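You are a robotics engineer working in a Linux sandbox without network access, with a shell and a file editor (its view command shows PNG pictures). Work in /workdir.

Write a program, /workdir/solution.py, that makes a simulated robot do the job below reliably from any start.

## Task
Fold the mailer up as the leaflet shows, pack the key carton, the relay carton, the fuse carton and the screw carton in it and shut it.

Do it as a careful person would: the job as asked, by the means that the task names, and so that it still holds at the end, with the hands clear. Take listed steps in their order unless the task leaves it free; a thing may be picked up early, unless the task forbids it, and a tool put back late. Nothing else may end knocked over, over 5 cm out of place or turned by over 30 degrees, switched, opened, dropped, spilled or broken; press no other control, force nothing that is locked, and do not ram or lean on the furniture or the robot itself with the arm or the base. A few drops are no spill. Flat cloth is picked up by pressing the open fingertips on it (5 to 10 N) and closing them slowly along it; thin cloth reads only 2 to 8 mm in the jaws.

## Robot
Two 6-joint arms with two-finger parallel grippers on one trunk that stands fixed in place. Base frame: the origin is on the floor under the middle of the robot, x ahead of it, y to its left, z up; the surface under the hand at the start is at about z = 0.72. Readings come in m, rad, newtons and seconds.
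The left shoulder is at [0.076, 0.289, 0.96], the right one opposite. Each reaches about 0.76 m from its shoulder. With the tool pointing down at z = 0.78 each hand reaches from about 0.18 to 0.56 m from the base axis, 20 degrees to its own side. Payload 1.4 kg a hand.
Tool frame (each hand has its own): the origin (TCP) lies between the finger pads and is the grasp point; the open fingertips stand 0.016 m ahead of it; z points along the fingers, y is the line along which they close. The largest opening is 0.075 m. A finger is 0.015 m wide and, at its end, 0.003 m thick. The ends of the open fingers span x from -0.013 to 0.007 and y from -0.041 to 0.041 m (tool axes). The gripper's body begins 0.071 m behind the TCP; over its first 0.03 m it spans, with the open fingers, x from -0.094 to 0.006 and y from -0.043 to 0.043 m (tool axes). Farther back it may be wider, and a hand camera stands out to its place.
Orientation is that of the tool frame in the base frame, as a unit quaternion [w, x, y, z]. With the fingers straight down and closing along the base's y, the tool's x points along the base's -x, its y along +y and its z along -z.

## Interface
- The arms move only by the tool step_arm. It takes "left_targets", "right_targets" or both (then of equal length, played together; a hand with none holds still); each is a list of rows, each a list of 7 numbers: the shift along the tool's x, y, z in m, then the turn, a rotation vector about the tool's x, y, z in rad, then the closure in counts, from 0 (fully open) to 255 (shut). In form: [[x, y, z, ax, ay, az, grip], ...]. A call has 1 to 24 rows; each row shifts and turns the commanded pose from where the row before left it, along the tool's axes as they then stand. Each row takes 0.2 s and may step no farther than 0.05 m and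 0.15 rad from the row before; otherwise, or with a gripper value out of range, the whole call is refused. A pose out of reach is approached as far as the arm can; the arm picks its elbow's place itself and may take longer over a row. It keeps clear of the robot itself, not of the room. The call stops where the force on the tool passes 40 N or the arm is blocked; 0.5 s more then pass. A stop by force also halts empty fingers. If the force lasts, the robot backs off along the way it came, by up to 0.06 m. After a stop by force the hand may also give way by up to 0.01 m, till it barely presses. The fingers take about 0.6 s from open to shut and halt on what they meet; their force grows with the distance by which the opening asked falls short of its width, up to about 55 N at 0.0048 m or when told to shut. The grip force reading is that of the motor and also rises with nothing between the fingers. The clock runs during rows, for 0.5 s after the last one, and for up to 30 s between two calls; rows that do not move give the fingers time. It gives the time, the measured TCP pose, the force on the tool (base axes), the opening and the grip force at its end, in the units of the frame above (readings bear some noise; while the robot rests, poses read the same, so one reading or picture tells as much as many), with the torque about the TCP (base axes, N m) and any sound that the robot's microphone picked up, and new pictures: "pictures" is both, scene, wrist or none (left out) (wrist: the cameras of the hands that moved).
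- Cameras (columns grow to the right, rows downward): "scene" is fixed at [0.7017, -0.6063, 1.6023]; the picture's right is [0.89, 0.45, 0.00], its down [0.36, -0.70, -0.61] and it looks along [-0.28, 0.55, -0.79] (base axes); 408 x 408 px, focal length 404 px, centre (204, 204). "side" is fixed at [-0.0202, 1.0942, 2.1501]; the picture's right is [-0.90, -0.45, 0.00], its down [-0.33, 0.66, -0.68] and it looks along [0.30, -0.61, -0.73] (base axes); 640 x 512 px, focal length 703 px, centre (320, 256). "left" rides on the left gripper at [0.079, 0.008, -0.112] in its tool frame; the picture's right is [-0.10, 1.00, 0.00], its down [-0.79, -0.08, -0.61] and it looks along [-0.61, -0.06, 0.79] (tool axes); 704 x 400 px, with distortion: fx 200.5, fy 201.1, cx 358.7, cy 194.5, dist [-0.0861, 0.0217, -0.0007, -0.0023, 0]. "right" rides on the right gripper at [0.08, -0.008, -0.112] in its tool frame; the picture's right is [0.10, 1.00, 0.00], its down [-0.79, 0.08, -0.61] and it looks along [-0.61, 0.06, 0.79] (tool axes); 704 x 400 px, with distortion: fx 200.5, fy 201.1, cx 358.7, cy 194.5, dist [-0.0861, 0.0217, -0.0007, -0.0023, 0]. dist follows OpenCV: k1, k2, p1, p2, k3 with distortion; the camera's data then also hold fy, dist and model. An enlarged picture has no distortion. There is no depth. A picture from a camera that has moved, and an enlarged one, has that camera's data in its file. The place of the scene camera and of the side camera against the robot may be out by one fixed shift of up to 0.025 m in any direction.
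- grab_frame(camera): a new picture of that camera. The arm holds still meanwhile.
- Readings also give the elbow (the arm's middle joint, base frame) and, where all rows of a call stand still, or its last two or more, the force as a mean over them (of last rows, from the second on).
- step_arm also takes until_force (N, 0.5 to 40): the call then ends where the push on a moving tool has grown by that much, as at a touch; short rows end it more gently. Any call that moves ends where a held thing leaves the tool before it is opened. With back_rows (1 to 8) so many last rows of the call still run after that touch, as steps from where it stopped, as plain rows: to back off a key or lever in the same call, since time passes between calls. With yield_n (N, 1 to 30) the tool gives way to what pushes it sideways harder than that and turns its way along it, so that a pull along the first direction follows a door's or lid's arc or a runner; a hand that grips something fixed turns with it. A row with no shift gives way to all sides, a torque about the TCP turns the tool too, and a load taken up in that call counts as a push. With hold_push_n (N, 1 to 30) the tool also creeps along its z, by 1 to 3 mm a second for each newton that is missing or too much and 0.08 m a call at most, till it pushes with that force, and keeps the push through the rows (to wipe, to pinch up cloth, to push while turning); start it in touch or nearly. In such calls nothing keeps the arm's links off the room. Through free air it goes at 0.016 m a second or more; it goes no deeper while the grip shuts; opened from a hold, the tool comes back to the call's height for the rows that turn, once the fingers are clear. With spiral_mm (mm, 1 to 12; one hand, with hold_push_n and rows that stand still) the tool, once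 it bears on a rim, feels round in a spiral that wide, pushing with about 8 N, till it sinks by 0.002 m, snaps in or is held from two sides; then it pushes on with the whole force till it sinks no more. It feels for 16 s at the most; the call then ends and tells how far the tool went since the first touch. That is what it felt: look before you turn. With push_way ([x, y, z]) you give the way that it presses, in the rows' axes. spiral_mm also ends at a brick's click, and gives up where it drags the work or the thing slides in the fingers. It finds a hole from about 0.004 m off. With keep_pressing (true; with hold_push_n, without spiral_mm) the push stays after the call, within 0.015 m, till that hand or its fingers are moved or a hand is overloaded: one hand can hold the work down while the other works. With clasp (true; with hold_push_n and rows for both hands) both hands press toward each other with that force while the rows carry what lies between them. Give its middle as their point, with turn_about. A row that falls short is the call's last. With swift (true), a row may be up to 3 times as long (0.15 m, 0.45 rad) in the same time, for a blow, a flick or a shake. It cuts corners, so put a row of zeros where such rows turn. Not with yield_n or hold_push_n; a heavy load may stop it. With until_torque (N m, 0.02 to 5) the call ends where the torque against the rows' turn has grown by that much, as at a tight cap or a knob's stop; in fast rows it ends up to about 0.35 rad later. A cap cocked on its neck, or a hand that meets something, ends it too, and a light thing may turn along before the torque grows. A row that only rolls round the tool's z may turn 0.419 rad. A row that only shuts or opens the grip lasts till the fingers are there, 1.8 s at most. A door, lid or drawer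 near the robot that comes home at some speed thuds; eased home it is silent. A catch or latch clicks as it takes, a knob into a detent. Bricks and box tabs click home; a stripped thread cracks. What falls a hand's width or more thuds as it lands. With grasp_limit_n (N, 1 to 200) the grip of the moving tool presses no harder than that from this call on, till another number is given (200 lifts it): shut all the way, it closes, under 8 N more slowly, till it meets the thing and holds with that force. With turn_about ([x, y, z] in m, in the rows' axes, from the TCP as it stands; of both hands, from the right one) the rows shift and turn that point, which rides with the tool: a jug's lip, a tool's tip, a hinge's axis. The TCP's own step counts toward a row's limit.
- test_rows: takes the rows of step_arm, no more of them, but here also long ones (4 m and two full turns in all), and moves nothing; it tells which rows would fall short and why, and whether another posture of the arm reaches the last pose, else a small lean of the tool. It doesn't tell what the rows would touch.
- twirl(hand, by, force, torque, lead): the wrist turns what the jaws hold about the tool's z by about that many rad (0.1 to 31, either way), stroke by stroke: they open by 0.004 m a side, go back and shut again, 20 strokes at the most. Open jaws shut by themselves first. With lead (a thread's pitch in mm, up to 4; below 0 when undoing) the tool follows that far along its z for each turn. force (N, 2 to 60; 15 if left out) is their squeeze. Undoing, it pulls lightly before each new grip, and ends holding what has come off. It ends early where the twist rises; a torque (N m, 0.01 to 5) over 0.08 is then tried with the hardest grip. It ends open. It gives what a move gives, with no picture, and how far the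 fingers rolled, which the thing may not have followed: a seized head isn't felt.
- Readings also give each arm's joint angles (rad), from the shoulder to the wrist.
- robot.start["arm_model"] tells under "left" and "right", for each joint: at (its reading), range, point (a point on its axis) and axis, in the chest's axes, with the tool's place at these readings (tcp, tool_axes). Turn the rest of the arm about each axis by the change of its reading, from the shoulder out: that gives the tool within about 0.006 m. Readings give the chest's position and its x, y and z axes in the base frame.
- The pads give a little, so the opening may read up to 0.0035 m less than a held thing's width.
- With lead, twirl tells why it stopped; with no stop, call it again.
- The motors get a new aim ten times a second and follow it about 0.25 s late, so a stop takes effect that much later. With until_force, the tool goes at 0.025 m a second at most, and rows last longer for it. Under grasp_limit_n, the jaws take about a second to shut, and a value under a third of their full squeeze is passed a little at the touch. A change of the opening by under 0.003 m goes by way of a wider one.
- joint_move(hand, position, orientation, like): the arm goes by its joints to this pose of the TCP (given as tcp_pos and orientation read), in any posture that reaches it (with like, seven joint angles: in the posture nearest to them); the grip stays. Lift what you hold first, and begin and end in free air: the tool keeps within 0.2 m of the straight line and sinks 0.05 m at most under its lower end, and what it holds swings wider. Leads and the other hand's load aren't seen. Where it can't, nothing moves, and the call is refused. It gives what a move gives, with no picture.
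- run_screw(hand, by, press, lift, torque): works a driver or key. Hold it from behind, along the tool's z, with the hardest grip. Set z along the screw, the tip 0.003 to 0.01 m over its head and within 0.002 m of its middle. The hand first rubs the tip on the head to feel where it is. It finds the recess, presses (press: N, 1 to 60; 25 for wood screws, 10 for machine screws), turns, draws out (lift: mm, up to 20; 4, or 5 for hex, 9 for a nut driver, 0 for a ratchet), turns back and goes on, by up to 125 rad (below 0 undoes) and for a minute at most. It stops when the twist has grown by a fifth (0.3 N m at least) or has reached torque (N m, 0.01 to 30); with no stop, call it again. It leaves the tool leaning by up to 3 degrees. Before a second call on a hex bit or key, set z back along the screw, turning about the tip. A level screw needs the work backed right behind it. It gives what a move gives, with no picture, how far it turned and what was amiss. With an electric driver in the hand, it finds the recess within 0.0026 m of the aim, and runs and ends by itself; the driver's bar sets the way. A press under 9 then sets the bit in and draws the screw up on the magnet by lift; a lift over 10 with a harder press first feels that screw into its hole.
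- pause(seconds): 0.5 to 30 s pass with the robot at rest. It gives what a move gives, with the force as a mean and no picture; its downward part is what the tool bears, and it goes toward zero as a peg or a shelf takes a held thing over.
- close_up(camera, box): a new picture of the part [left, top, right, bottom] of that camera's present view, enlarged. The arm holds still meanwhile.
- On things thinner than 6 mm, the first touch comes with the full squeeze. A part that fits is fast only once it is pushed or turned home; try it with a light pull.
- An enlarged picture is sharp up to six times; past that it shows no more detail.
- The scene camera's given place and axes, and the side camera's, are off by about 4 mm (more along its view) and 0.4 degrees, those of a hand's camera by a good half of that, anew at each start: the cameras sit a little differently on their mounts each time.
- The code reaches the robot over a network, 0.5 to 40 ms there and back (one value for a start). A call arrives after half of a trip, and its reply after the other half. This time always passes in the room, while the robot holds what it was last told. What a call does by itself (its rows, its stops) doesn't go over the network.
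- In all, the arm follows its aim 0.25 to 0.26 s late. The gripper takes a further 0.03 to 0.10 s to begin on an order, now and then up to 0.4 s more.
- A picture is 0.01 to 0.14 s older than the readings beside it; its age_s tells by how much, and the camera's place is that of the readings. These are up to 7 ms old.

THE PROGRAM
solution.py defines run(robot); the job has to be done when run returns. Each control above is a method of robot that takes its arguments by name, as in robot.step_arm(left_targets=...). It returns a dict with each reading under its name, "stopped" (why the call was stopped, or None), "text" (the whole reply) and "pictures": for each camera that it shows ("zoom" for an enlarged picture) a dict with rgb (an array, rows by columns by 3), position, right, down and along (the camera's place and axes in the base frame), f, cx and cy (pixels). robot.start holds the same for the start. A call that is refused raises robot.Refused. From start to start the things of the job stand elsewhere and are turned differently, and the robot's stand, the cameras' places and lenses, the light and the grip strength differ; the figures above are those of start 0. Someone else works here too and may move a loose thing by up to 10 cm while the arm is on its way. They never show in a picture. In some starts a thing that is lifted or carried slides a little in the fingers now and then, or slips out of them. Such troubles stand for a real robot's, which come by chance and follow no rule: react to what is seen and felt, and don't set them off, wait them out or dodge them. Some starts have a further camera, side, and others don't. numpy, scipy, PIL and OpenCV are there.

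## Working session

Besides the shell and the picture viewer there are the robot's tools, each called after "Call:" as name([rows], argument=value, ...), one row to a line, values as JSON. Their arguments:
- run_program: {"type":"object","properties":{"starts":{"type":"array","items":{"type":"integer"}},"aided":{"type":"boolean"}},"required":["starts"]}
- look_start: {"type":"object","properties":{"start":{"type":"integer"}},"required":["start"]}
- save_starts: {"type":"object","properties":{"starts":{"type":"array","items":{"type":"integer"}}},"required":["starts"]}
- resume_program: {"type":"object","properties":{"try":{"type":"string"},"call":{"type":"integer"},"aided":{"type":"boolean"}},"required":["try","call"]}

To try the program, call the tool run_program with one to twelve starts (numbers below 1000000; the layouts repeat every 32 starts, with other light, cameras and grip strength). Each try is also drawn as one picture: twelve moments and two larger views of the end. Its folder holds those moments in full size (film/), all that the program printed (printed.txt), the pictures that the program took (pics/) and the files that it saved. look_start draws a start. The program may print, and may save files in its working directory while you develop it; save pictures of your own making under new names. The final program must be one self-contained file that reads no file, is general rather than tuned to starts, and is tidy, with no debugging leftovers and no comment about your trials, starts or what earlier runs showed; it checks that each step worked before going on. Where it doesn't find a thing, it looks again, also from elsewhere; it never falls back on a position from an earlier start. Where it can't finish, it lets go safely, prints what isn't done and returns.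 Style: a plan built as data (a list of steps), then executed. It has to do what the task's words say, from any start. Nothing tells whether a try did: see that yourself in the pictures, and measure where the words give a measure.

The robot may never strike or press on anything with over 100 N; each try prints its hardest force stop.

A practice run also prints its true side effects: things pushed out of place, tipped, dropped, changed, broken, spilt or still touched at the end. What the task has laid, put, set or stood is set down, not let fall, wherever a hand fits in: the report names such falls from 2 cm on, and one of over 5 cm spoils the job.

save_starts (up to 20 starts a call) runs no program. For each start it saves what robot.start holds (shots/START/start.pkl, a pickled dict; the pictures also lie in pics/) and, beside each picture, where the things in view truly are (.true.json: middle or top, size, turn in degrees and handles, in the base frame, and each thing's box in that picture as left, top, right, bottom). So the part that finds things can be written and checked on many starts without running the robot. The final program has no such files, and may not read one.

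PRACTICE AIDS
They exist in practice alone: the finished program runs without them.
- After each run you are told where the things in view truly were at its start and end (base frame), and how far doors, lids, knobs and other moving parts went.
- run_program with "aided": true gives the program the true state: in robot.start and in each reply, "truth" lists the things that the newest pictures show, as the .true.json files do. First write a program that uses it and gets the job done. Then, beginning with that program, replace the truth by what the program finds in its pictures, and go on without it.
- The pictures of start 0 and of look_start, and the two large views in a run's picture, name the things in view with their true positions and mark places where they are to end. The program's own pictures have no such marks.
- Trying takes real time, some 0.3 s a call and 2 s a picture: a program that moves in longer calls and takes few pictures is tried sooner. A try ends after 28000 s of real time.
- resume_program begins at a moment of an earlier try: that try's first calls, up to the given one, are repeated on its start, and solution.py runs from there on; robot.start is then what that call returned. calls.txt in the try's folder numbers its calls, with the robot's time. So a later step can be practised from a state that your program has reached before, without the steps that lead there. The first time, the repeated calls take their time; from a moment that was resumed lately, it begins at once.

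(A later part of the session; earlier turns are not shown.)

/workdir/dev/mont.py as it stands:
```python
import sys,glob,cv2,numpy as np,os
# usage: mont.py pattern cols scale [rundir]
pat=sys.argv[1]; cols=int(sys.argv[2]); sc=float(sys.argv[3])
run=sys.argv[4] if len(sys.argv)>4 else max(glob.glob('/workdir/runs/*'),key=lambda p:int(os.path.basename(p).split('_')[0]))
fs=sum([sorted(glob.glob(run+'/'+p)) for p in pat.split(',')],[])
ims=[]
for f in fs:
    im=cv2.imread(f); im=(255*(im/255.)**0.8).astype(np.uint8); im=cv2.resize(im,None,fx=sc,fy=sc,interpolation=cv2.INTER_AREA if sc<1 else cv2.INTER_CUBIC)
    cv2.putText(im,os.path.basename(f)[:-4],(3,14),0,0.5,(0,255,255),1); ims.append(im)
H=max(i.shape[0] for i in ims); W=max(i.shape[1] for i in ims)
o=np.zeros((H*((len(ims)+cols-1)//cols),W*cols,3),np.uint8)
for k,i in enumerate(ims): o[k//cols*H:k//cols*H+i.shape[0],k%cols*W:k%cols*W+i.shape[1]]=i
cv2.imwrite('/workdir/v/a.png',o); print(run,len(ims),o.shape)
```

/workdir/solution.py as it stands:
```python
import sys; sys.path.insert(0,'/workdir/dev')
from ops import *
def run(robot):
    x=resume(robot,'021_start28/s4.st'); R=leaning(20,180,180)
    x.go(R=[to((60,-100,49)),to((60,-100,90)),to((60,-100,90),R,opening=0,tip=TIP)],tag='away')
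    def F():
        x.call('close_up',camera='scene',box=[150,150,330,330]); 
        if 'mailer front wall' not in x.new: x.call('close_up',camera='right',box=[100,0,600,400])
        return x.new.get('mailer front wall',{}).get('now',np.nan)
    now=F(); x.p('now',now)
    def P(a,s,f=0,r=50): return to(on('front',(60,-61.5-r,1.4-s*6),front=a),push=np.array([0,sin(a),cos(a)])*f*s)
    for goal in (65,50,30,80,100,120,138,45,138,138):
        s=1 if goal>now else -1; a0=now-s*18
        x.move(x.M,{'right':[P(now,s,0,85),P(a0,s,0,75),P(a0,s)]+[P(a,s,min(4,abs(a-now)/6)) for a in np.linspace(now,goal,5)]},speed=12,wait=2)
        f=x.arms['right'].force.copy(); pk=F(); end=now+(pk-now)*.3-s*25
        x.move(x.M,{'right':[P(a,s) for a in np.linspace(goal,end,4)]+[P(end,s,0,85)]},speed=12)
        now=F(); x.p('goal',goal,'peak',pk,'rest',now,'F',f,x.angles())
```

```bash
cd /workdir; cat src/p4_see.py dev/chk.py dev/show.sh
```

```text
# ---------------------------------------------------------------- pictures


class View:
    """A picture with its camera; `pose` is the camera's place in the base frame."""

    def __init__(self, picture, arm=None):
        self.arm, self.rgb = arm, picture['rgb']
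        self.image = cv2.GaussianBlur(self.rgb.astype(np.float32), (0, 0), .6)
        self.focal = np.array([picture['f'], picture.get('fy', picture['f'])])
        self.centre = np.array([picture['cx'], picture['cy']]) - .5
        self.dist = picture.get('dist')
        if arm:
            self.q, self.gap, self.pose = arm.q, arm.gap, arm.pose() @ arm.mount
        else:
            axes = np.column_stack([picture['right'], picture['down'], picture['along']])
            self.pose = frame(np.array(picture['position']) * 1e3, Rotation.from_matrix(axes).as_matrix())

    def project(self, P):
        """Pixels of points given in the camera's frame."""
        x, y = np.moveaxis(np.clip(P[..., :2] / np.maximum(P[..., 2:], 1), -3, 3), -1, 0)
        if self.dist is not None:
            k1, k2, p1, p2 = self.dist[:4]
            r = x * x + y * y
            s = 1 + k1 * r + k2 * r * r
            x, y = x * s + 2 * p1 * x * y + p2 * (r + 2 * x * x), y * s + p1 * (r + 2 * y * y) + 2 * p2 * x * y
        return np.stack([x, y], -1) * self.focal + self.centre

    def holds(self, P, border=3):
        u = self.project(P)
        return (P[..., 2] > 20) & (u > border).all(-1) & (u < np.array(self.rgb.shape[1::-1]) - 1 - border).all(-1)

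    def sample(self, u):
        flat = u.reshape(-1, 2).astype(np.float32)
        padded = np.vstack([flat, np.zeros((-len(flat) % 256 + 256, 2), np.float32)]).reshape(-1, 256, 2)
        values = cv2.remap(self.image, padded, None, cv2.INTER_LINEAR, borderMode=cv2.BORDER_REPLICATE)
        return values.reshape(-1, 3)[:len(flat)].reshape(*u.shape[:-1], 3)

    def outline(self, P, D):
        """Pixels and picture normals of edge points P with directions D, in the camera's frame."""
        u = self.project(P)
        t = unit(self.project(P + D * .1) - u)
        return u, np.stack([-t[..., 1], t[..., 0]], -1)


def warmth(rgb):
    """Above 0 on card, below 0 on the bench."""
    return (rgb[..., 0] - rgb[..., 2]) / (rgb.sum(-1) + 30)


def is_card(rgb):
    r, g, b = np.moveaxis(rgb, -1, 0)
    return (warmth(rgb) > .07) & (g - b > .25 * (r - b)) & (g - b < .85 * (r - b))


def find_blank(views, near=None):
    """Match the blank's shape to the card and bench colours of the views, laid out on the bench."""
    cell, half = (5, 64) if near is None else (3, 106)
    centre, span = (np.array([400, -80]), 70) if near is None else (near[:2, 3], 22)
    grid = np.moveaxis(np.mgrid[-span - half:span + half + 1, -span - half:span + half + 1], 0, -1) * cell + centre
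    points = np.dstack([grid, np.full(grid.shape[:2], BENCH + CARD)])
    votes = np.zeros(grid.shape[:2], np.float32)
    for view in views:
        P = apply(inv(view.pose), points)
        rgb = view.sample(view.project(P))
        votes += view.holds(P) * (is_card(rgb) * 1. - (warmth(rgb) < -.06))
    best = []
    for yaw in np.arange(-180, 180, 3) if near is None else yaw_of(near) + np.arange(-18, 19, 1.5):
        shape = np.zeros((2 * half + 1,) * 2, np.uint8)
        for panel in PANELS.values():
            corners = np.array(panel[3]) @ turn((0, 0, 1), yaw)[:2, :2].T / cell + half
            cv2.fillPoly(shape, [np.round(corners[:, ::-1] * 16).astype(np.int32)], 1, shift=4)
        rim = cv2.dilate(shape, np.ones((int(50 / cell) | 1,) * 2)) - shape
        score = cv2.matchTemplate(np.clip(votes, -1, 1), shape - rim.astype(np.float32), cv2.TM_CCORR) / shape.sum()
        i, j = np.unravel_index(score.argmax(), score.shape)
        best.append((score[i, j], *(centre + (np.array([i, j]) - span) * cell), yaw))
    score, x, y, yaw = max(best)
    return flat_frame(x, y, yaw), score


def fit_flat(view, place):
    """The flat blank's pose in the camera's frame, its information matrix and the number of edge points found."""
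    cut = EDGES[EDGES[:, 5] == 0]
    P, D = np.c_[cut[:, 1:3], np.full(len(cut), CARD)], np.c_[cut[:, 3:5], np.zeros(len(cut))]
    T = inv(view.pose) @ place
    for radius in (20, 14, 10, 6, 4, 3, 2, 2):
        u, n = view.outline(apply(T, P), D @ T[:3, :3].T)
        s = np.arange(-radius - 3, radius + 3.01, .5)
        v = view.sample(u[:, None] + n[:, None] * s[:, None])
        drop = v[:, 4:-8, 0] - v[:, 8:-4, 0]
        edge = is_card(v[:, 2:-10]) & ((warmth(v[:, 12:]) < -.05) | (radius < 5) & (v[:, 9:-3, 0] < .6 * v[:, 2:-10, 0]))
        score = drop * edge * np.exp(-.35 * (s[6:-6] / radius) ** 2)
        k, rows = score.argmax(1), np.arange(len(P))
        found = (score[rows, k] > 15) & (k > 0) & (k < score.shape[1] - 1) & view.holds(apply(T, P))
        if found.sum() < 40:
            return T, np.zeros((6, 6)), 0
        k = np.clip(k, 1, score.shape[1] - 2)
        a, b, c = drop[rows, k - 1], drop[rows, k], drop[rows, k + 1]
        target = (u * n).sum(1) + s[6:-6][k] + .5 * np.clip(.5 * (a - c) / (a - 2 * b + c - 1e-6), -1, 1)

        def miss(A):
            return ((view.project(apply(A, P)) * n).sum(1) - target)[found]
        for _ in range(3):
            r = miss(T)
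            J = np.stack([(miss(twist(e * 1e-4) @ T) - r) * 1e4 for e in np.eye(6)], 1)
            weight = 1 / (1 + (r / max(.5, radius / 3)) ** 2)
            info = J.T @ (J * weight[:, None])
            T = twist(-np.linalg.solve(info + np.diag([1e-2] * 3 + [1e2] * 3), J.T @ (weight * r))) @ T
    return T, info, int((np.abs(r) < .7).sum())


FINGER_OUTLINE = np.array([(3, 9.1, -8), (3, 7, 4), (3, 3.6, 22), (3, 0, 16), (-4.7, 0, 16), (-14, 0, 6), (-23, 0, -6)])


def sight_fingers(view):
    """How far the camera sits from its nominal place on the hand, from the outline of the open fingers."""
    t = (np.arange(5)[:, None, None] + .5) / 5
    steps = np.diff(FINGER_OUTLINE, axis=0)
    P, D = (FINGER_OUTLINE[:-1] + t * steps + (0, OPEN / 2, 0)).reshape(-1, 3), np.tile(steps, (5, 1))
    P, D = np.vstack([P, P * (1, -1, 1)]), unit(np.vstack([D, D * (-1, 1, -1)]))
    T = inv(view.arm.nominal_mount)

    def outline(shift):
        return view.outline(apply(T, P - shift), D @ T[:3, :3].T)
    u, n = outline(np.zeros(3))
    shifts = np.mgrid[-13:14, -13:14].reshape(2, -1).T
    inside, outside = (view.sample(u + shifts[:, None] + k * n) for k in (-1.5, 1.5))
    score = np.minimum(np.linalg.norm(outside - inside, axis=-1), 60) - 2 * np.maximum(np.ptp(inside, axis=-1) - 20, 0)
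    target = u + np.repeat(shifts[score.reshape(len(shifts), 2, -1).sum(2).argmax(0)], len(P) // 2, 0)
    shift = least_squares(lambda d: (outline(d)[0] - target).ravel(), np.zeros(3)).x
    s = np.arange(-2.5, 2.51, .1)
    for _ in range(2):
        u, n = outline(shift)
        line = u[:, None] + n[:, None] * s[:, None]
        contrast = np.linalg.norm(view.sample(line + .7 * n[:, None]) - view.sample(line - .7 * n[:, None]), axis=-1)
        target, found = (u * n).sum(1) + s[contrast.argmax(1)], contrast.max(1) > 15
        shift = least_squares(lambda d: ((outline(d)[0] * n).sum(1) - target) * found, shift, loss='cauchy', f_scale=.5).x
    return shift


def calibrate(arms, sights, place):
    """Fit both arms' joint offsets, gains and camera mounts, and the blank's place, to sights of the flat blank."""
    fingers = {h: np.median([sight_fingers(v) for v, _, _ in sights if v.arm is arms[h]], 0) for h in HANDS}
    floor = np.diag(np.r_[[.4] * 3, [.002] * 3] ** 2)
    terms = [(v, T, v.arm.gravity(v.q), np.linalg.cholesky(np.linalg.inv(np.linalg.inv(info) + floor)).T) for v, T, info in sights]
    spread = np.r_[[.1] * 6, [.015] * 6, [.4] * 3, [.004] * 3]

    rest = {h: (arm.jacobian(arm.at)[1], arm.gravity(arm.at)) for h, arm in arms.items()}

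    def unpack(x):
        sets = {}
        for h, p in zip(HANDS, x[3:].reshape(2, -1) * spread):
            nominal = arms[h].nominal_mount
            sets[h] = p[:6], p[6:12], frame(nominal[:3, 3] + fingers[h] + p[12:15], nominal[:3, :3]) @ twist(np.r_[0, 0, 0, p[15:]])
        return place @ flat_frame(*x[:3], z=0), sets

    def misses(x):
        M, sets = unpack(x)
        out = [x[3:], x[:3] / (20, 20, 5)]
        for h, (J, load) in rest.items():
            out.append(J @ (sets[h][0] + FLEX * load) / (4, 6, 3, .04, .04, .04))
        for view, T, load, root in terms:
            offset, gain, mount = sets[view.arm.hand]
            out.append(root @ untwist(inv(view.arm.chain(view.q + offset + gain * (view.q - view.arm.at) + FLEX * load)[0] @ mount) @ M @ inv(T)))
        return np.concatenate(out)
    fit = least_squares(misses, np.zeros(39), loss='soft_l1', f_scale=2, max_nfev=15)
    place, sets = unpack(fit.x)
    for h in HANDS:
        arms[h].offset, arms[h].gain, arms[h].mount = sets[h]
    return place, np.sqrt(np.mean(fit.fun[51:] ** 2))

import sys; sys.path.insert(0,'/workdir/dev')
from lib import *
from scipy.spatial import cKDTree
def boxpts(lo,hi,st=8):
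    g=[np.linspace(a,b,max(2,int((b-a)/st)+1)) for a,b in zip(lo,hi)]
    P=np.stack(np.meshgrid(*g,indexing='ij'),-1).reshape(-1,3)
    return P[(np.isclose(P,lo)|np.isclose(P,hi)).any(1)]
def cyl(a,b,r,st=10):
    a,b=np.array(a,float),np.array(b,float); d=unit(b-a); u=unit(np.cross(d,(0.3,0.5,0.8))); v=np.cross(d,u)
    return np.array([a+(b-a)*t+r*(u*cos(k)+v*sin(k)) for t in np.linspace(0,1,int(np.linalg.norm(b-a)/st)+2) for k in range(0,360,24)])
_F=[]
for z in np.arange(16,-60,-3.):
    xm=np.interp(-z,[-16,-6,6,25,38,47,50],[-5,-14,-23,-42,-56,-74,-94]); th=np.interp(-z,[-16,-4,8,55],[3,7,9,28])
    for x in np.linspace(6.5,xm,int((6.5-xm)/4)+2):
        for y in (0,th): _F.append((x,y,z))
_F=np.array(_F)
_B=np.vstack([boxpts((-94,-43,-83),(6,43,-60)),cyl((-44,0,-83),(-44,0,-150),29),boxpts((64,-24,-142),(108,24,-98)),boxpts((-15,-12,-135),(64,12,-120))])
def hand(gap): 
    f=_F+(0,gap/2,0); return np.vstack([f,f*(1,-1,1)]),_B
def armpts(a,T,q):
    _,A,P=a.chain(q+a.error(q))
    return np.vstack([cyl(P[5],P[4],32),cyl(P[4],P[3],34),cyl(P[3],P[2],32,20),cyl(P[4]-A[4]*35,P[4]+A[4]*35,30),cyl(P[3]-A[3]*38,P[3]+A[3]*38,30)])
def panel_dist(P,ang,skip=()):
    out={}
    for n,T in panel_frames(ang).items():
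        if n in skip: continue
        Q=apply(inv(T),P); O=np.array(PANELS[n][3],float); A,B=O,np.roll(O,-1,0)
        d=Q[:,None,:2]-A; e=B-A; t=np.clip((d*e).sum(-1)/((e*e).sum(-1)+1e-9),0,1); dd=np.linalg.norm(d-t[...,None]*e,axis=-1).min(1)
        ins=((((A[:,1]>Q[:,1,None])!=(B[:,1]>Q[:,1,None]))&(Q[:,0,None]<A[:,0]+(Q[:,1,None]-A[:,1])*e[:,0]/(e[:,1]+1e-12))).sum(1)%2)==1
        out[n]=np.hypot(np.where(ins,0,dd),Q[:,2]-1.4)-1.4
    return out
def ab(n): return {'floor':'fl','front':'F','back':'B'}.get(n) or (n if ' ' not in n else ''.join(w[0] for w in n.split()))
class C:
    def __init__(s,x0=385,y0=-60,yaw=-90,start=28):
        st=load(start); s.arms={h:Arm(st,h) for h in HANDS}; s.M=flat_frame(x0,y0,yaw); s.ims=[]
    def check(s,ang,L=None,R=None,tag='',draw=False,thr=12):
        """L,R=(p,R,gap,tip)"""
        o=tag+' '; pts={}
        for h,w in zip(HANDS,(L,R)):
            if w is None: continue
            p,Rm,gap,tip=w; a=s.arms[h]; T=frame(p,Rm)@frame(-np.array(tip,float)); q,miss=a.solve(s.M@T,a.at); f,b=hand(gap)
            f,b=apply(T,f),apply(T,b); l=apply(inv(s.M),armpts(a,None,q)); pts[h]=np.vstack([f,b,l]); room=a.room(q)
            k=np.argmin(np.minimum(q-a.range[:,0],a.range[:,1]-q))
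            o+=f"| {h[0].upper()} room {room:.2f}{'(j%d)'%k if room<.15 else ''}{' MISS%.0f'%miss if miss>1 else ''} "
            far=np.linalg.norm(f-p,axis=1)>14
            for nm,P in(('f',f[far]),('b',np.vstack([b,l]))):
                for n,d in panel_dist(P,ang).items():
                    if d.min()<(thr if nm=='b' else 3): o+=f"{nm}:{ab(n)}={d.min():.0f} "
            if b[:,2].min()<12: o+=f'bench={b[:,2].min():.0f} '
            W=apply(s.M,pts[h][:len(f)+len(b)+200]); d=np.hypot(np.maximum(W[:,0]-160,0),np.maximum(np.abs(W[:,2]-870)-20,0)).min()
            if d<25: o+=f'plat={d:.0f} '
        if len(pts)==2: o+=f"| hands={cKDTree(pts['left']).query(pts['right'])[0].min():.0f}"
        print(o)
        if draw: s.draw(ang,pts,tag)
    def draw(s,ang,pts,tag):
        row=[]
        for U in (np.array([[1,0,0],[0,-1,0]]),np.array([[1,0,0],[0,0,-1]]),np.array([[0,1,0],[0,0,-1]])):
            im=np.full((330,470,3),255,np.uint8); c=np.array([235,190 if U[1,1] else 310]); f=lambda P:(P@U.T*.85+c).round().astype(int)
            for h,P in pts.items():
                u=f(P); u=u[(u>=0).all(1)&(u<(470,330)).all(1)]; im[u[:,1],u[:,0]]=(0,0,255) if h=='left' else (220,0,0)
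            for n,T in panel_frames(ang).items(): cv2.polylines(im,[f(apply(T,[(*v,1.4) for v in PANELS[n][3]])).astype(np.int32)],True,(0,130,0),1)
            cv2.putText(im,tag,(4,14),0,.45,(0,0,0)); row.append(im)
        s.ims+=row
    def show(s): grid(s.ims,3)
def both(**k): return {f'{h} {n.replace("_"," ")}':v for n,v in k.items() for h in HANDS}
if __name__=='__main__':
    c=C(); a=c.arms['right']; T,A,P=a.chain(a.at); print(apply(inv(T),P)); print(A@T[:3,:3]); print(a.range, a.at, P)
#!/bin/bash
cd /workdir; n=$(ls runs | sort -n | tail -1 | cut -d_ -f1)
for r in runs/${n}_*; do echo "== $r"; cat $r/log.txt; grep -A12 Traceback $r/printed.txt | tail -8; done
[ -n "$1" ] && python3 dev/mont.py "$1" ${2:-3} ${3:-0.7} $(ls -d runs/${n}_start${4}* | head -1)
exit 0
```

```bash
cd /workdir; ls v start0/pics pics | head -60; cat runs/025_start28/solution.py; cat runs/024_start28/solution.py; cat runs/021_start28/solution.py
```

```text
pics:

start0/pics:
000_left.json
000_left.png
000_right.json
000_right.png
000_scene.json
000_scene.png
000_side.json
000_side.png

v:
a.png
b.png
layouts.png
import sys; sys.path.insert(0,'/workdir/dev')
from ops import *
def run(robot):
    x=resume(robot,'024_start28/s3.st'); retruth(x); w0=60
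    def ear(e,f=1.5,r=38,h=33):
        T=panel_frames({'back':w0+15*cos(e)*(e>=0)*(f>0),'right back ear':e})['right back ear']
        return to(apply(T,(100+r,61.5+h,-4)),ori(np.interp(e,(30,90,155),(50,40,0)),np.interp(e,(30,90,155),(0,25,35))),push=T[:3,2]*f,tip=TIP,opening=0)
    x.go(R=[to((175,90,50),ori(50,5),tip=TIP),to((175,100,30)),ear(-25,0)],speed=15,tag='pre'); x.zoom('z0',(50,30,40),60)
    x.go(R=[ear(e) for e in(0,25,50)],speed=10,tag='50'); x.wz('z1','right')
    x.go(R=[ear(e) for e in(70,90,110)],speed=10,tag='110'); x.wz('z2','right')
    x.go(R=[ear(e) for e in(130,155)],speed=10,tag='155'); x.wz('z3','right')
    x.go(R=[ear(e,0) for e in(130,105,80,60)]+[to((140,20,90))],speed=15,tag='back'); x.wz('z4','right')
    x.save('s4')
    pinch_lift(x,'right',(161,0),0,N,end=-28,pic='z5')
    x.save('s5')
    def e1(a,r,f=1.2,P=1): 
        T=panel_frames({'right outer':a})['right outer']
        return to(apply(T,(103.2+r,0,-3)),ori(np.interp(a,(10,90),(45,20)),np.interp(a,(0,60),(0,12))),push=T[:3,2]*f-T[:3,0]*P)
    x.go(R=[to((250,0,50),ori(45),opening=0,tip=TIP),to((245,0,15)),to((243,0,0),push=(0,0,-2),speed=5),to((228,0,0),push=(-1,0,-2),speed=5)],tag='edge'); x.wz('z6','right')
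    x.go(R=[e1(a,r) for a,r in((8,122),(20,120),(35,118))],speed=10,tag='35'); x.wz('z7','right')
    x.go(R=[e1(a,116) for a in(50,65,80,92)],speed=15,tag='92'); x.wz('z8','right')
    def e2(a,r=50,f=2.5,gap=None):
        T=panel_frames({'right outer':91,'right top':min(a,90),'right inner':max(a-90,0)})['right inner']
        return to(apply(T,(173.2+r,0,-1.5)),ori(np.interp(a,(0,90),(20,0)),12),push=T[:3,2]*f,opening=gap,tip=None if gap is None else (1,gap/2+1.5,16))
    x.go(R=[e2(a,46) for a in(15,35,55)],speed=12,tag='55'); x.wz('z9','right')
    x.go(R=[e2(70,46,gap=20),e2(80,46,gap=40),e2(90,46,gap=60)],speed=6,tag='90'); x.wz('za','right')
    x.go(R=[e2(105,46,gap=60),e2(120,46,gap=54),e2(135,48,gap=46)],speed=6,tag='135'); x.wz('zb','right')
    x.save('s6')
    x.go(R=[e2(150,46,gap=34),e2(165,44,gap=22),to((99.8,0,22),tip=TIP,opening=0,push=(-2,0,0))],speed=5,tag='shut',wait=4); x.wz('zc','right')
    x.go(R=[to(opening=30,push=(0,0,0))],wait=3); x.go(R=to((100,0,110)),speed=15); x.wz('zd','right'); x.zoom('ze',(50,30,40),60)
    x.save('s7')
import sys; sys.path.insert(0,'/workdir/dev')
from ops import *
N=leaning(0,0,90)
def Rw(rho,lean=55,hd=-20): return turn((1,0,0),rho)@turn((0,0,1),hd)@turn((0,1,0),lean)@N
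def run(robot):
    x=resume(robot,'023_start28/s1.st'); t=(1,-39,16)
    x.go(R=[to((165,190,30),Rw(0),tip=t,opening=75),to((160,190,0),push=(0,0,-2),speed=6)],tag='down',wait=2); x.wz('z1','right')
    x.go(R=[to((100,190,0),push=(-2,0,-2),speed=8)],tag='in',wait=2); x.wz('z2','right')
    def b(th,f=1.5): return to(on('back',(97,190,-2),back=th),Rw(th*.55,55+th/10,-20+th/5),push=(0,-f*sin(th),f*cos(th)))
    x.go(R=[b(a) for a in(10,20,30)],speed=12,tag='30'); x.zoom('z3',(0,60,60),80)
    x.go(R=[b(a) for a in(45,60)],speed=15,tag='60'); x.zoom('z4',(0,60,60),80)
    x.go(R=[b(a) for a in(75,90,100)],speed=15,tag='100'); x.zoom('z5',(0,60,60),80)
    x.go(R=[b(a,0) for a in(85,70,55,40)],speed=25,tag='back'); x.zoom('z6',(0,60,60),80)
    x.go(R=to(on('back',(190,190,-2),back=40)),tag='out'); x.zoom('z7',(0,60,60),80)
    x.save('s2')
    th=x.th['mailer back wall']['now']
    def c(th,X,r,f=2,off=4): return to(on('back',(X,61.5+r,-off),back=th),turn((1,0,0),-10)@turn((0,1,0),55)@N,tip=(6,0,16),push=(0,-f*sin(th),f*cos(th)),opening=0)
    x.go(R=[c(th,180,115,0,25),c(th,70,115,0,25)],speed=20,tag='behind'); x.zoom('z8',(0,60,60),80)
    x.go(R=[c(a,70,r) for a,r in((th,115),(70,105),(85,85),(92,52))],speed=15,tag='92'); x.zoom('z9',(0,60,60),80)
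    x.go(R=[c(110,65,50,5)],speed=8,tag='110'); x.zoom('za',(0,60,60),80)
    x.go(R=[c(125,65,50,8),c(138,65,50,10)],speed=6,tag='138'); x.zoom('zb',(0,60,60),80)
    x.go(R=[c(110,65,50,0),c(85,65,55,0),to((90,105,60)),to((200,110,90))],speed=15,tag='back'); x.zoom('zc',(0,60,60),80)
    x.save('s3')
import sys; sys.path.insert(0,'/workdir/dev')
from lib import *
def run(robot):
    x=X(robot,'/workdir/runs/020_start28/s3.st'); x.M=x.M@frame((-1,3,0))
    def arc(a,f=3.5,rad=0):
        P=np.array([-63*cos(a)+2,63*sin(a)-12]) if a<=90 else np.array([-50*cos(a)-1.4*sin(a),1.4+50*sin(a)-1.4*cos(a)])
        return to((60,-61.5+P[0],P[1]),push=(0,f*sin(a)+rad*cos(a),f*cos(a)-rad*sin(a)))
    x.go(R=[arc(15,0,5),arc(25,3,4),arc(35,3,3),arc(45,3.5,2),arc(55),arc(65)],speed=5,tag='arc'); x.wz('z04','right')
    last=65
    for k,a in enumerate((90,120,145,170)):
        x.go(R=[arc(b,4) for b in np.linspace(last,a,7)],speed=8,tag=f'to{a}'); x.wz(f'z1{k}a','right')
        last=max(a-70,30)
        x.go(R=[arc(b,0) for b in np.linspace(a,last,5)],speed=15,tag='back'); x.wz(f'z1{k}b','right')
    x.call('pause',seconds=30); x.wz('z2','right')
    x.save('s4')
```

View /workdir/start0/pics/000_side.png

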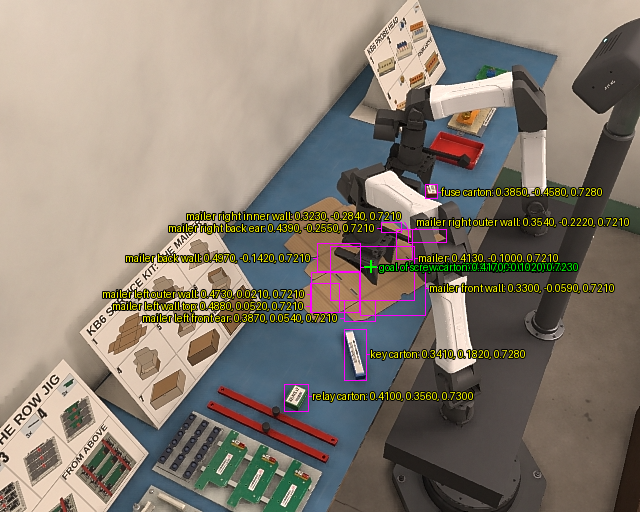

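```bash
cd /workdir; cat dev/mont.py; cat runs/025_start28/log.txt; python3 dev/mont.py 'z*.png' 4 0.5 runs/025_start28; cat runs/026_start28/solution.py runs/026_start28/log.txt
```

```text
import sys,glob,cv2,numpy as np,os
# usage: mont.py pattern cols scale [rundir]
pat=sys.argv[1]; cols=int(sys.argv[2]); sc=float(sys.argv[3])
run=sys.argv[4] if len(sys.argv)>4 else max(glob.glob('/workdir/runs/*'),key=lambda p:int(os.path.basename(p).split('_')[0]))
fs=sum([sorted(glob.glob(run+'/'+p)) for p in pat.split(',')],[])
ims=[]
for f in fs:
    im=cv2.imread(f); im=(255*(im/255.)**0.8).astype(np.uint8); im=cv2.resize(im,None,fx=sc,fy=sc,interpolation=cv2.INTER_AREA if sc<1 else cv2.INTER_CUBIC)
    cv2.putText(im,os.path.basename(f)[:-4],(3,14),0,0.5,(0,255,255),1); ims.append(im)
H=max(i.shape[0] for i in ims); W=max(i.shape[1] for i in ims)
o=np.zeros((H*((len(ims)+cols-1)//cols),W*cols,3),np.uint8)
for k,i in enumerate(ims): o[k//cols*H:k//cols*H+i.shape[0],k%cols*W:k%cols*W+i.shape[1]]=i
cv2.imwrite('/workdir/v/a.png',o); print(run,len(ims),o.shape)
pre t=74.4 R[136,97,20] e[4,1,1] F[0,-2,1] 
    z0 lbe=-1 rbe=-1 rlw=21 M[-4,0,1],1,0
50 t=76.5 R[128,45,40] e[-1,-4,-1] F[1,2,-1] 
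    z1 lbe=-1 rbe=52 rlw=21 M[-4,0,1],1,0
110 t=78.5 R[94,48,51] e[2,-2,1] F[1,3,-2] 
    z2 B=53 rbe=97 rlw=21 M[-4,0,1],1,0
155 t=80.2 R[74,69,39] e[6,0,-1] F[2,-3,1] 
    z3 B=43 lid=-22 rbe=141 rlw=21 M[-4,0,1],1,0
back t=83.7 R[143,18,88] e[3,-2,-2] F[0,1,0] 
    z4 B=45 lbe=-1 rbe=72 M[-4,0,1],1,0
SAVED s4 call 60
pre t=85.7 R[166,-1,41] e[5,-1,1] F[0,-1,0] 
low t=87.8 R[166,-3,2] e[5,-3,0] F[0,-1,4] 
press t=89.7 R[168,-1,1] e[7,-1,-1] F[-1,0,21] 
pinch t=95.4 R[167,0,0] e[6,0,-2] F[-1,1,22] gap68.4 
roll t=98.9 R[164,-1,1] e[3,-1,-1] F[1,0,19] gap62.6 
roll t=101.8 R[162,-1,-1] e[1,-1,-3] F[-1,-1,20] gap62.0 
    z5a lbe=-1 rbe=82 riw=26 rwt=6 M[-4,0,1],1,0
open t=103.6 R[168,0,4] e[7,0,1] F[1,0,9] 
up t=104.9 R[167,1,50] e[6,1,0] F[0,2,-1] 
    z5b B=45 lbe=-1 rbe=72 riw=6 M[-4,0,1],1,0
SAVED s5 call 70
edge t=109.5 R[240,1,1] e[12,1,1] F[4,1,3] 
    z6 B=45 lbe=-1 riw=6 M[-4,0,1],1,0
35 t=112.0 R[204,-3,66] e[2,-3,0] F[3,1,0] 
    z7 B=45 lbe=-1 rbe=72 riw=21 row=18 rwt=11 M[-4,0,1],1,0
92 t=114.9 R[107,-3,117] e[3,-3,-1] F[2,2,0] 
    z8 B=45 lbe=-1 rbe=80 riw=17 row=77 rwt=9 M[-4,0,1],1,0
55 t=116.9 R[67,-4,94] e[7,-4,-3] F[4,-2,1] 
    z9 B=46 lbe=-1 rbe=110 riw=15 row=104 rwt=7 M[-4,0,1],1,0
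90 t=119.4 R[51,0,80] e[2,0,13] F[1,-1,14]  | the left forearm leant on something, up to 6 N
    za B=45 lbe=-1 rbe=130 riw=20 row=114 rwt=13 M[-4,0,1],1,0
135 t=121.5 R[56,2,73] e[-3,2,41] F[1,-5,32] 
    zb B=44 lbe=-1 rbe=130 riw=18 row=114 rwt=14 M[-4,0,1],1,0
SAVED s6 call 82
shut t=124.1 R[98,-3,22] e[-2,-3,0] F[0,0,0] 
    zc lbe=-1 rbe=111 riw=11 row=106 rwt=4 M[-4,0,1],1,0
 t=125.4 R[112,-3,22] e[12,-3,0] F[1,1,1] 
 t=127.3 R[109,-2,109] e[9,-2,-1] F[1,0,-1] 
    zd B=40 lbe=-1 rbe=92 riw=10 row=91 rwt=2 M[-4,0,1],1,0
    ze B=40 lbe=-1 rbe=92 riw=10 row=91 rwt=2 M[-4,0,1],1,0
SAVED s7 call 88
runs/025_start28 16 (816, 1408, 3)
import sys; sys.path.insert(0,'/workdir/dev')
from ops import *
def run(robot):
    x=resume(robot,'021_start28/s4.st'); R=leaning(20,180,180)
    x.go(R=[to((60,-100,49)),to((60,-100,90)),to((60,-100,90),R,opening=0,tip=TIP)],tag='away')
    def F():
        x.call('close_up',camera='scene',box=[150,150,330,330]); 
        if 'mailer front wall' not in x.new: x.call('close_up',camera='right',box=[100,0,600,400])
        return x.new.get('mailer front wall',{}).get('now',np.nan)
    now=F(); x.p('now',now)
    def P(a,s,f=0,r=50): return to(on('front',(60,-61.5-r,1.4-s*6),front=a),push=np.array([0,sin(a),cos(a)])*f*s)
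    for goal in (65,50,30,80,100,120,138,45,138,138):
        s=1 if goal>now else -1; a0=now-s*18
        x.move(x.M,{'right':[P(now,s,0,85),P(a0,s,0,75),P(a0,s)]+[P(a,s,min(4,abs(a-now)/6)) for a in np.linspace(now,goal,5)]},speed=12,wait=2)
        f=x.arms['right'].force.copy(); pk=F(); end=now+(pk-now)*.3-s*25
        x.move(x.M,{'right':[P(a,s) for a in np.linspace(goal,end,4)]+[P(end,s,0,85)]},speed=12)
        now=F(); x.p('goal',goal,'peak',pk,'rest',now,'F',f,x.angles())
away t=121.2 R[60,-100,91] e[0,0,1] F[-1,1,-1] 
now 79.7
goal 65 peak 67.2 rest 67.9 F [3.4 0.1 1.5] F=68 lfe=-12 rfe=-12 M[-2,0,1],1,0
goal 50 peak 64.1 rest 67.5 F [ 2.9 -0.3  2.5] F=68 lfe=-12 rfe=-12 M[-2,0,1],1,0
goal 30 peak 55.5 rest 64.4 F [4.  0.4 6.4] F=64 lfe=-10 rfe=-10 M[-2,-1,1],1,0
goal 80 peak 93.5 rest 79.8 F [-0.4  0.2  0. ] F=80 lfe=-10 rfe=-10 M[-2,-1,1],1,0
goal 100 peak 109.7 rest 79.8 F [-2.6 -0.8 -0.5] F=80 lfe=-10 rfe=-10 M[-2,-1,1],1,0
goal 120 peak 125.1 rest 79.8 F [-3.4  0.3  1.1] F=80 lfe=-10 rfe=-10 M[-2,-1,1],1,0
goal 138 peak 138.9 rest 79.7 F [-4.   0.9  2.6] F=80 lfe=-12 rfe=-12 M[-2,0,1],1,0
goal 45 peak 59.7 rest 67.5 F [ 3.9 -0.2  2.9] F=68 lfe=-12 rfe=-12 M[-2,-1,1],1,0
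goal 138 peak 138.4 rest 79.8 F [-3.4  0.3  2.4] F=80 lfe=-12 rfe=-12 M[-2,-1,1],1,0
goal 138 peak 138.6 rest 79.8 F [-3.2  0.5  2.4] F=80 lfe=-12 rfe=-12 M[-2,-1,1],1,0
```

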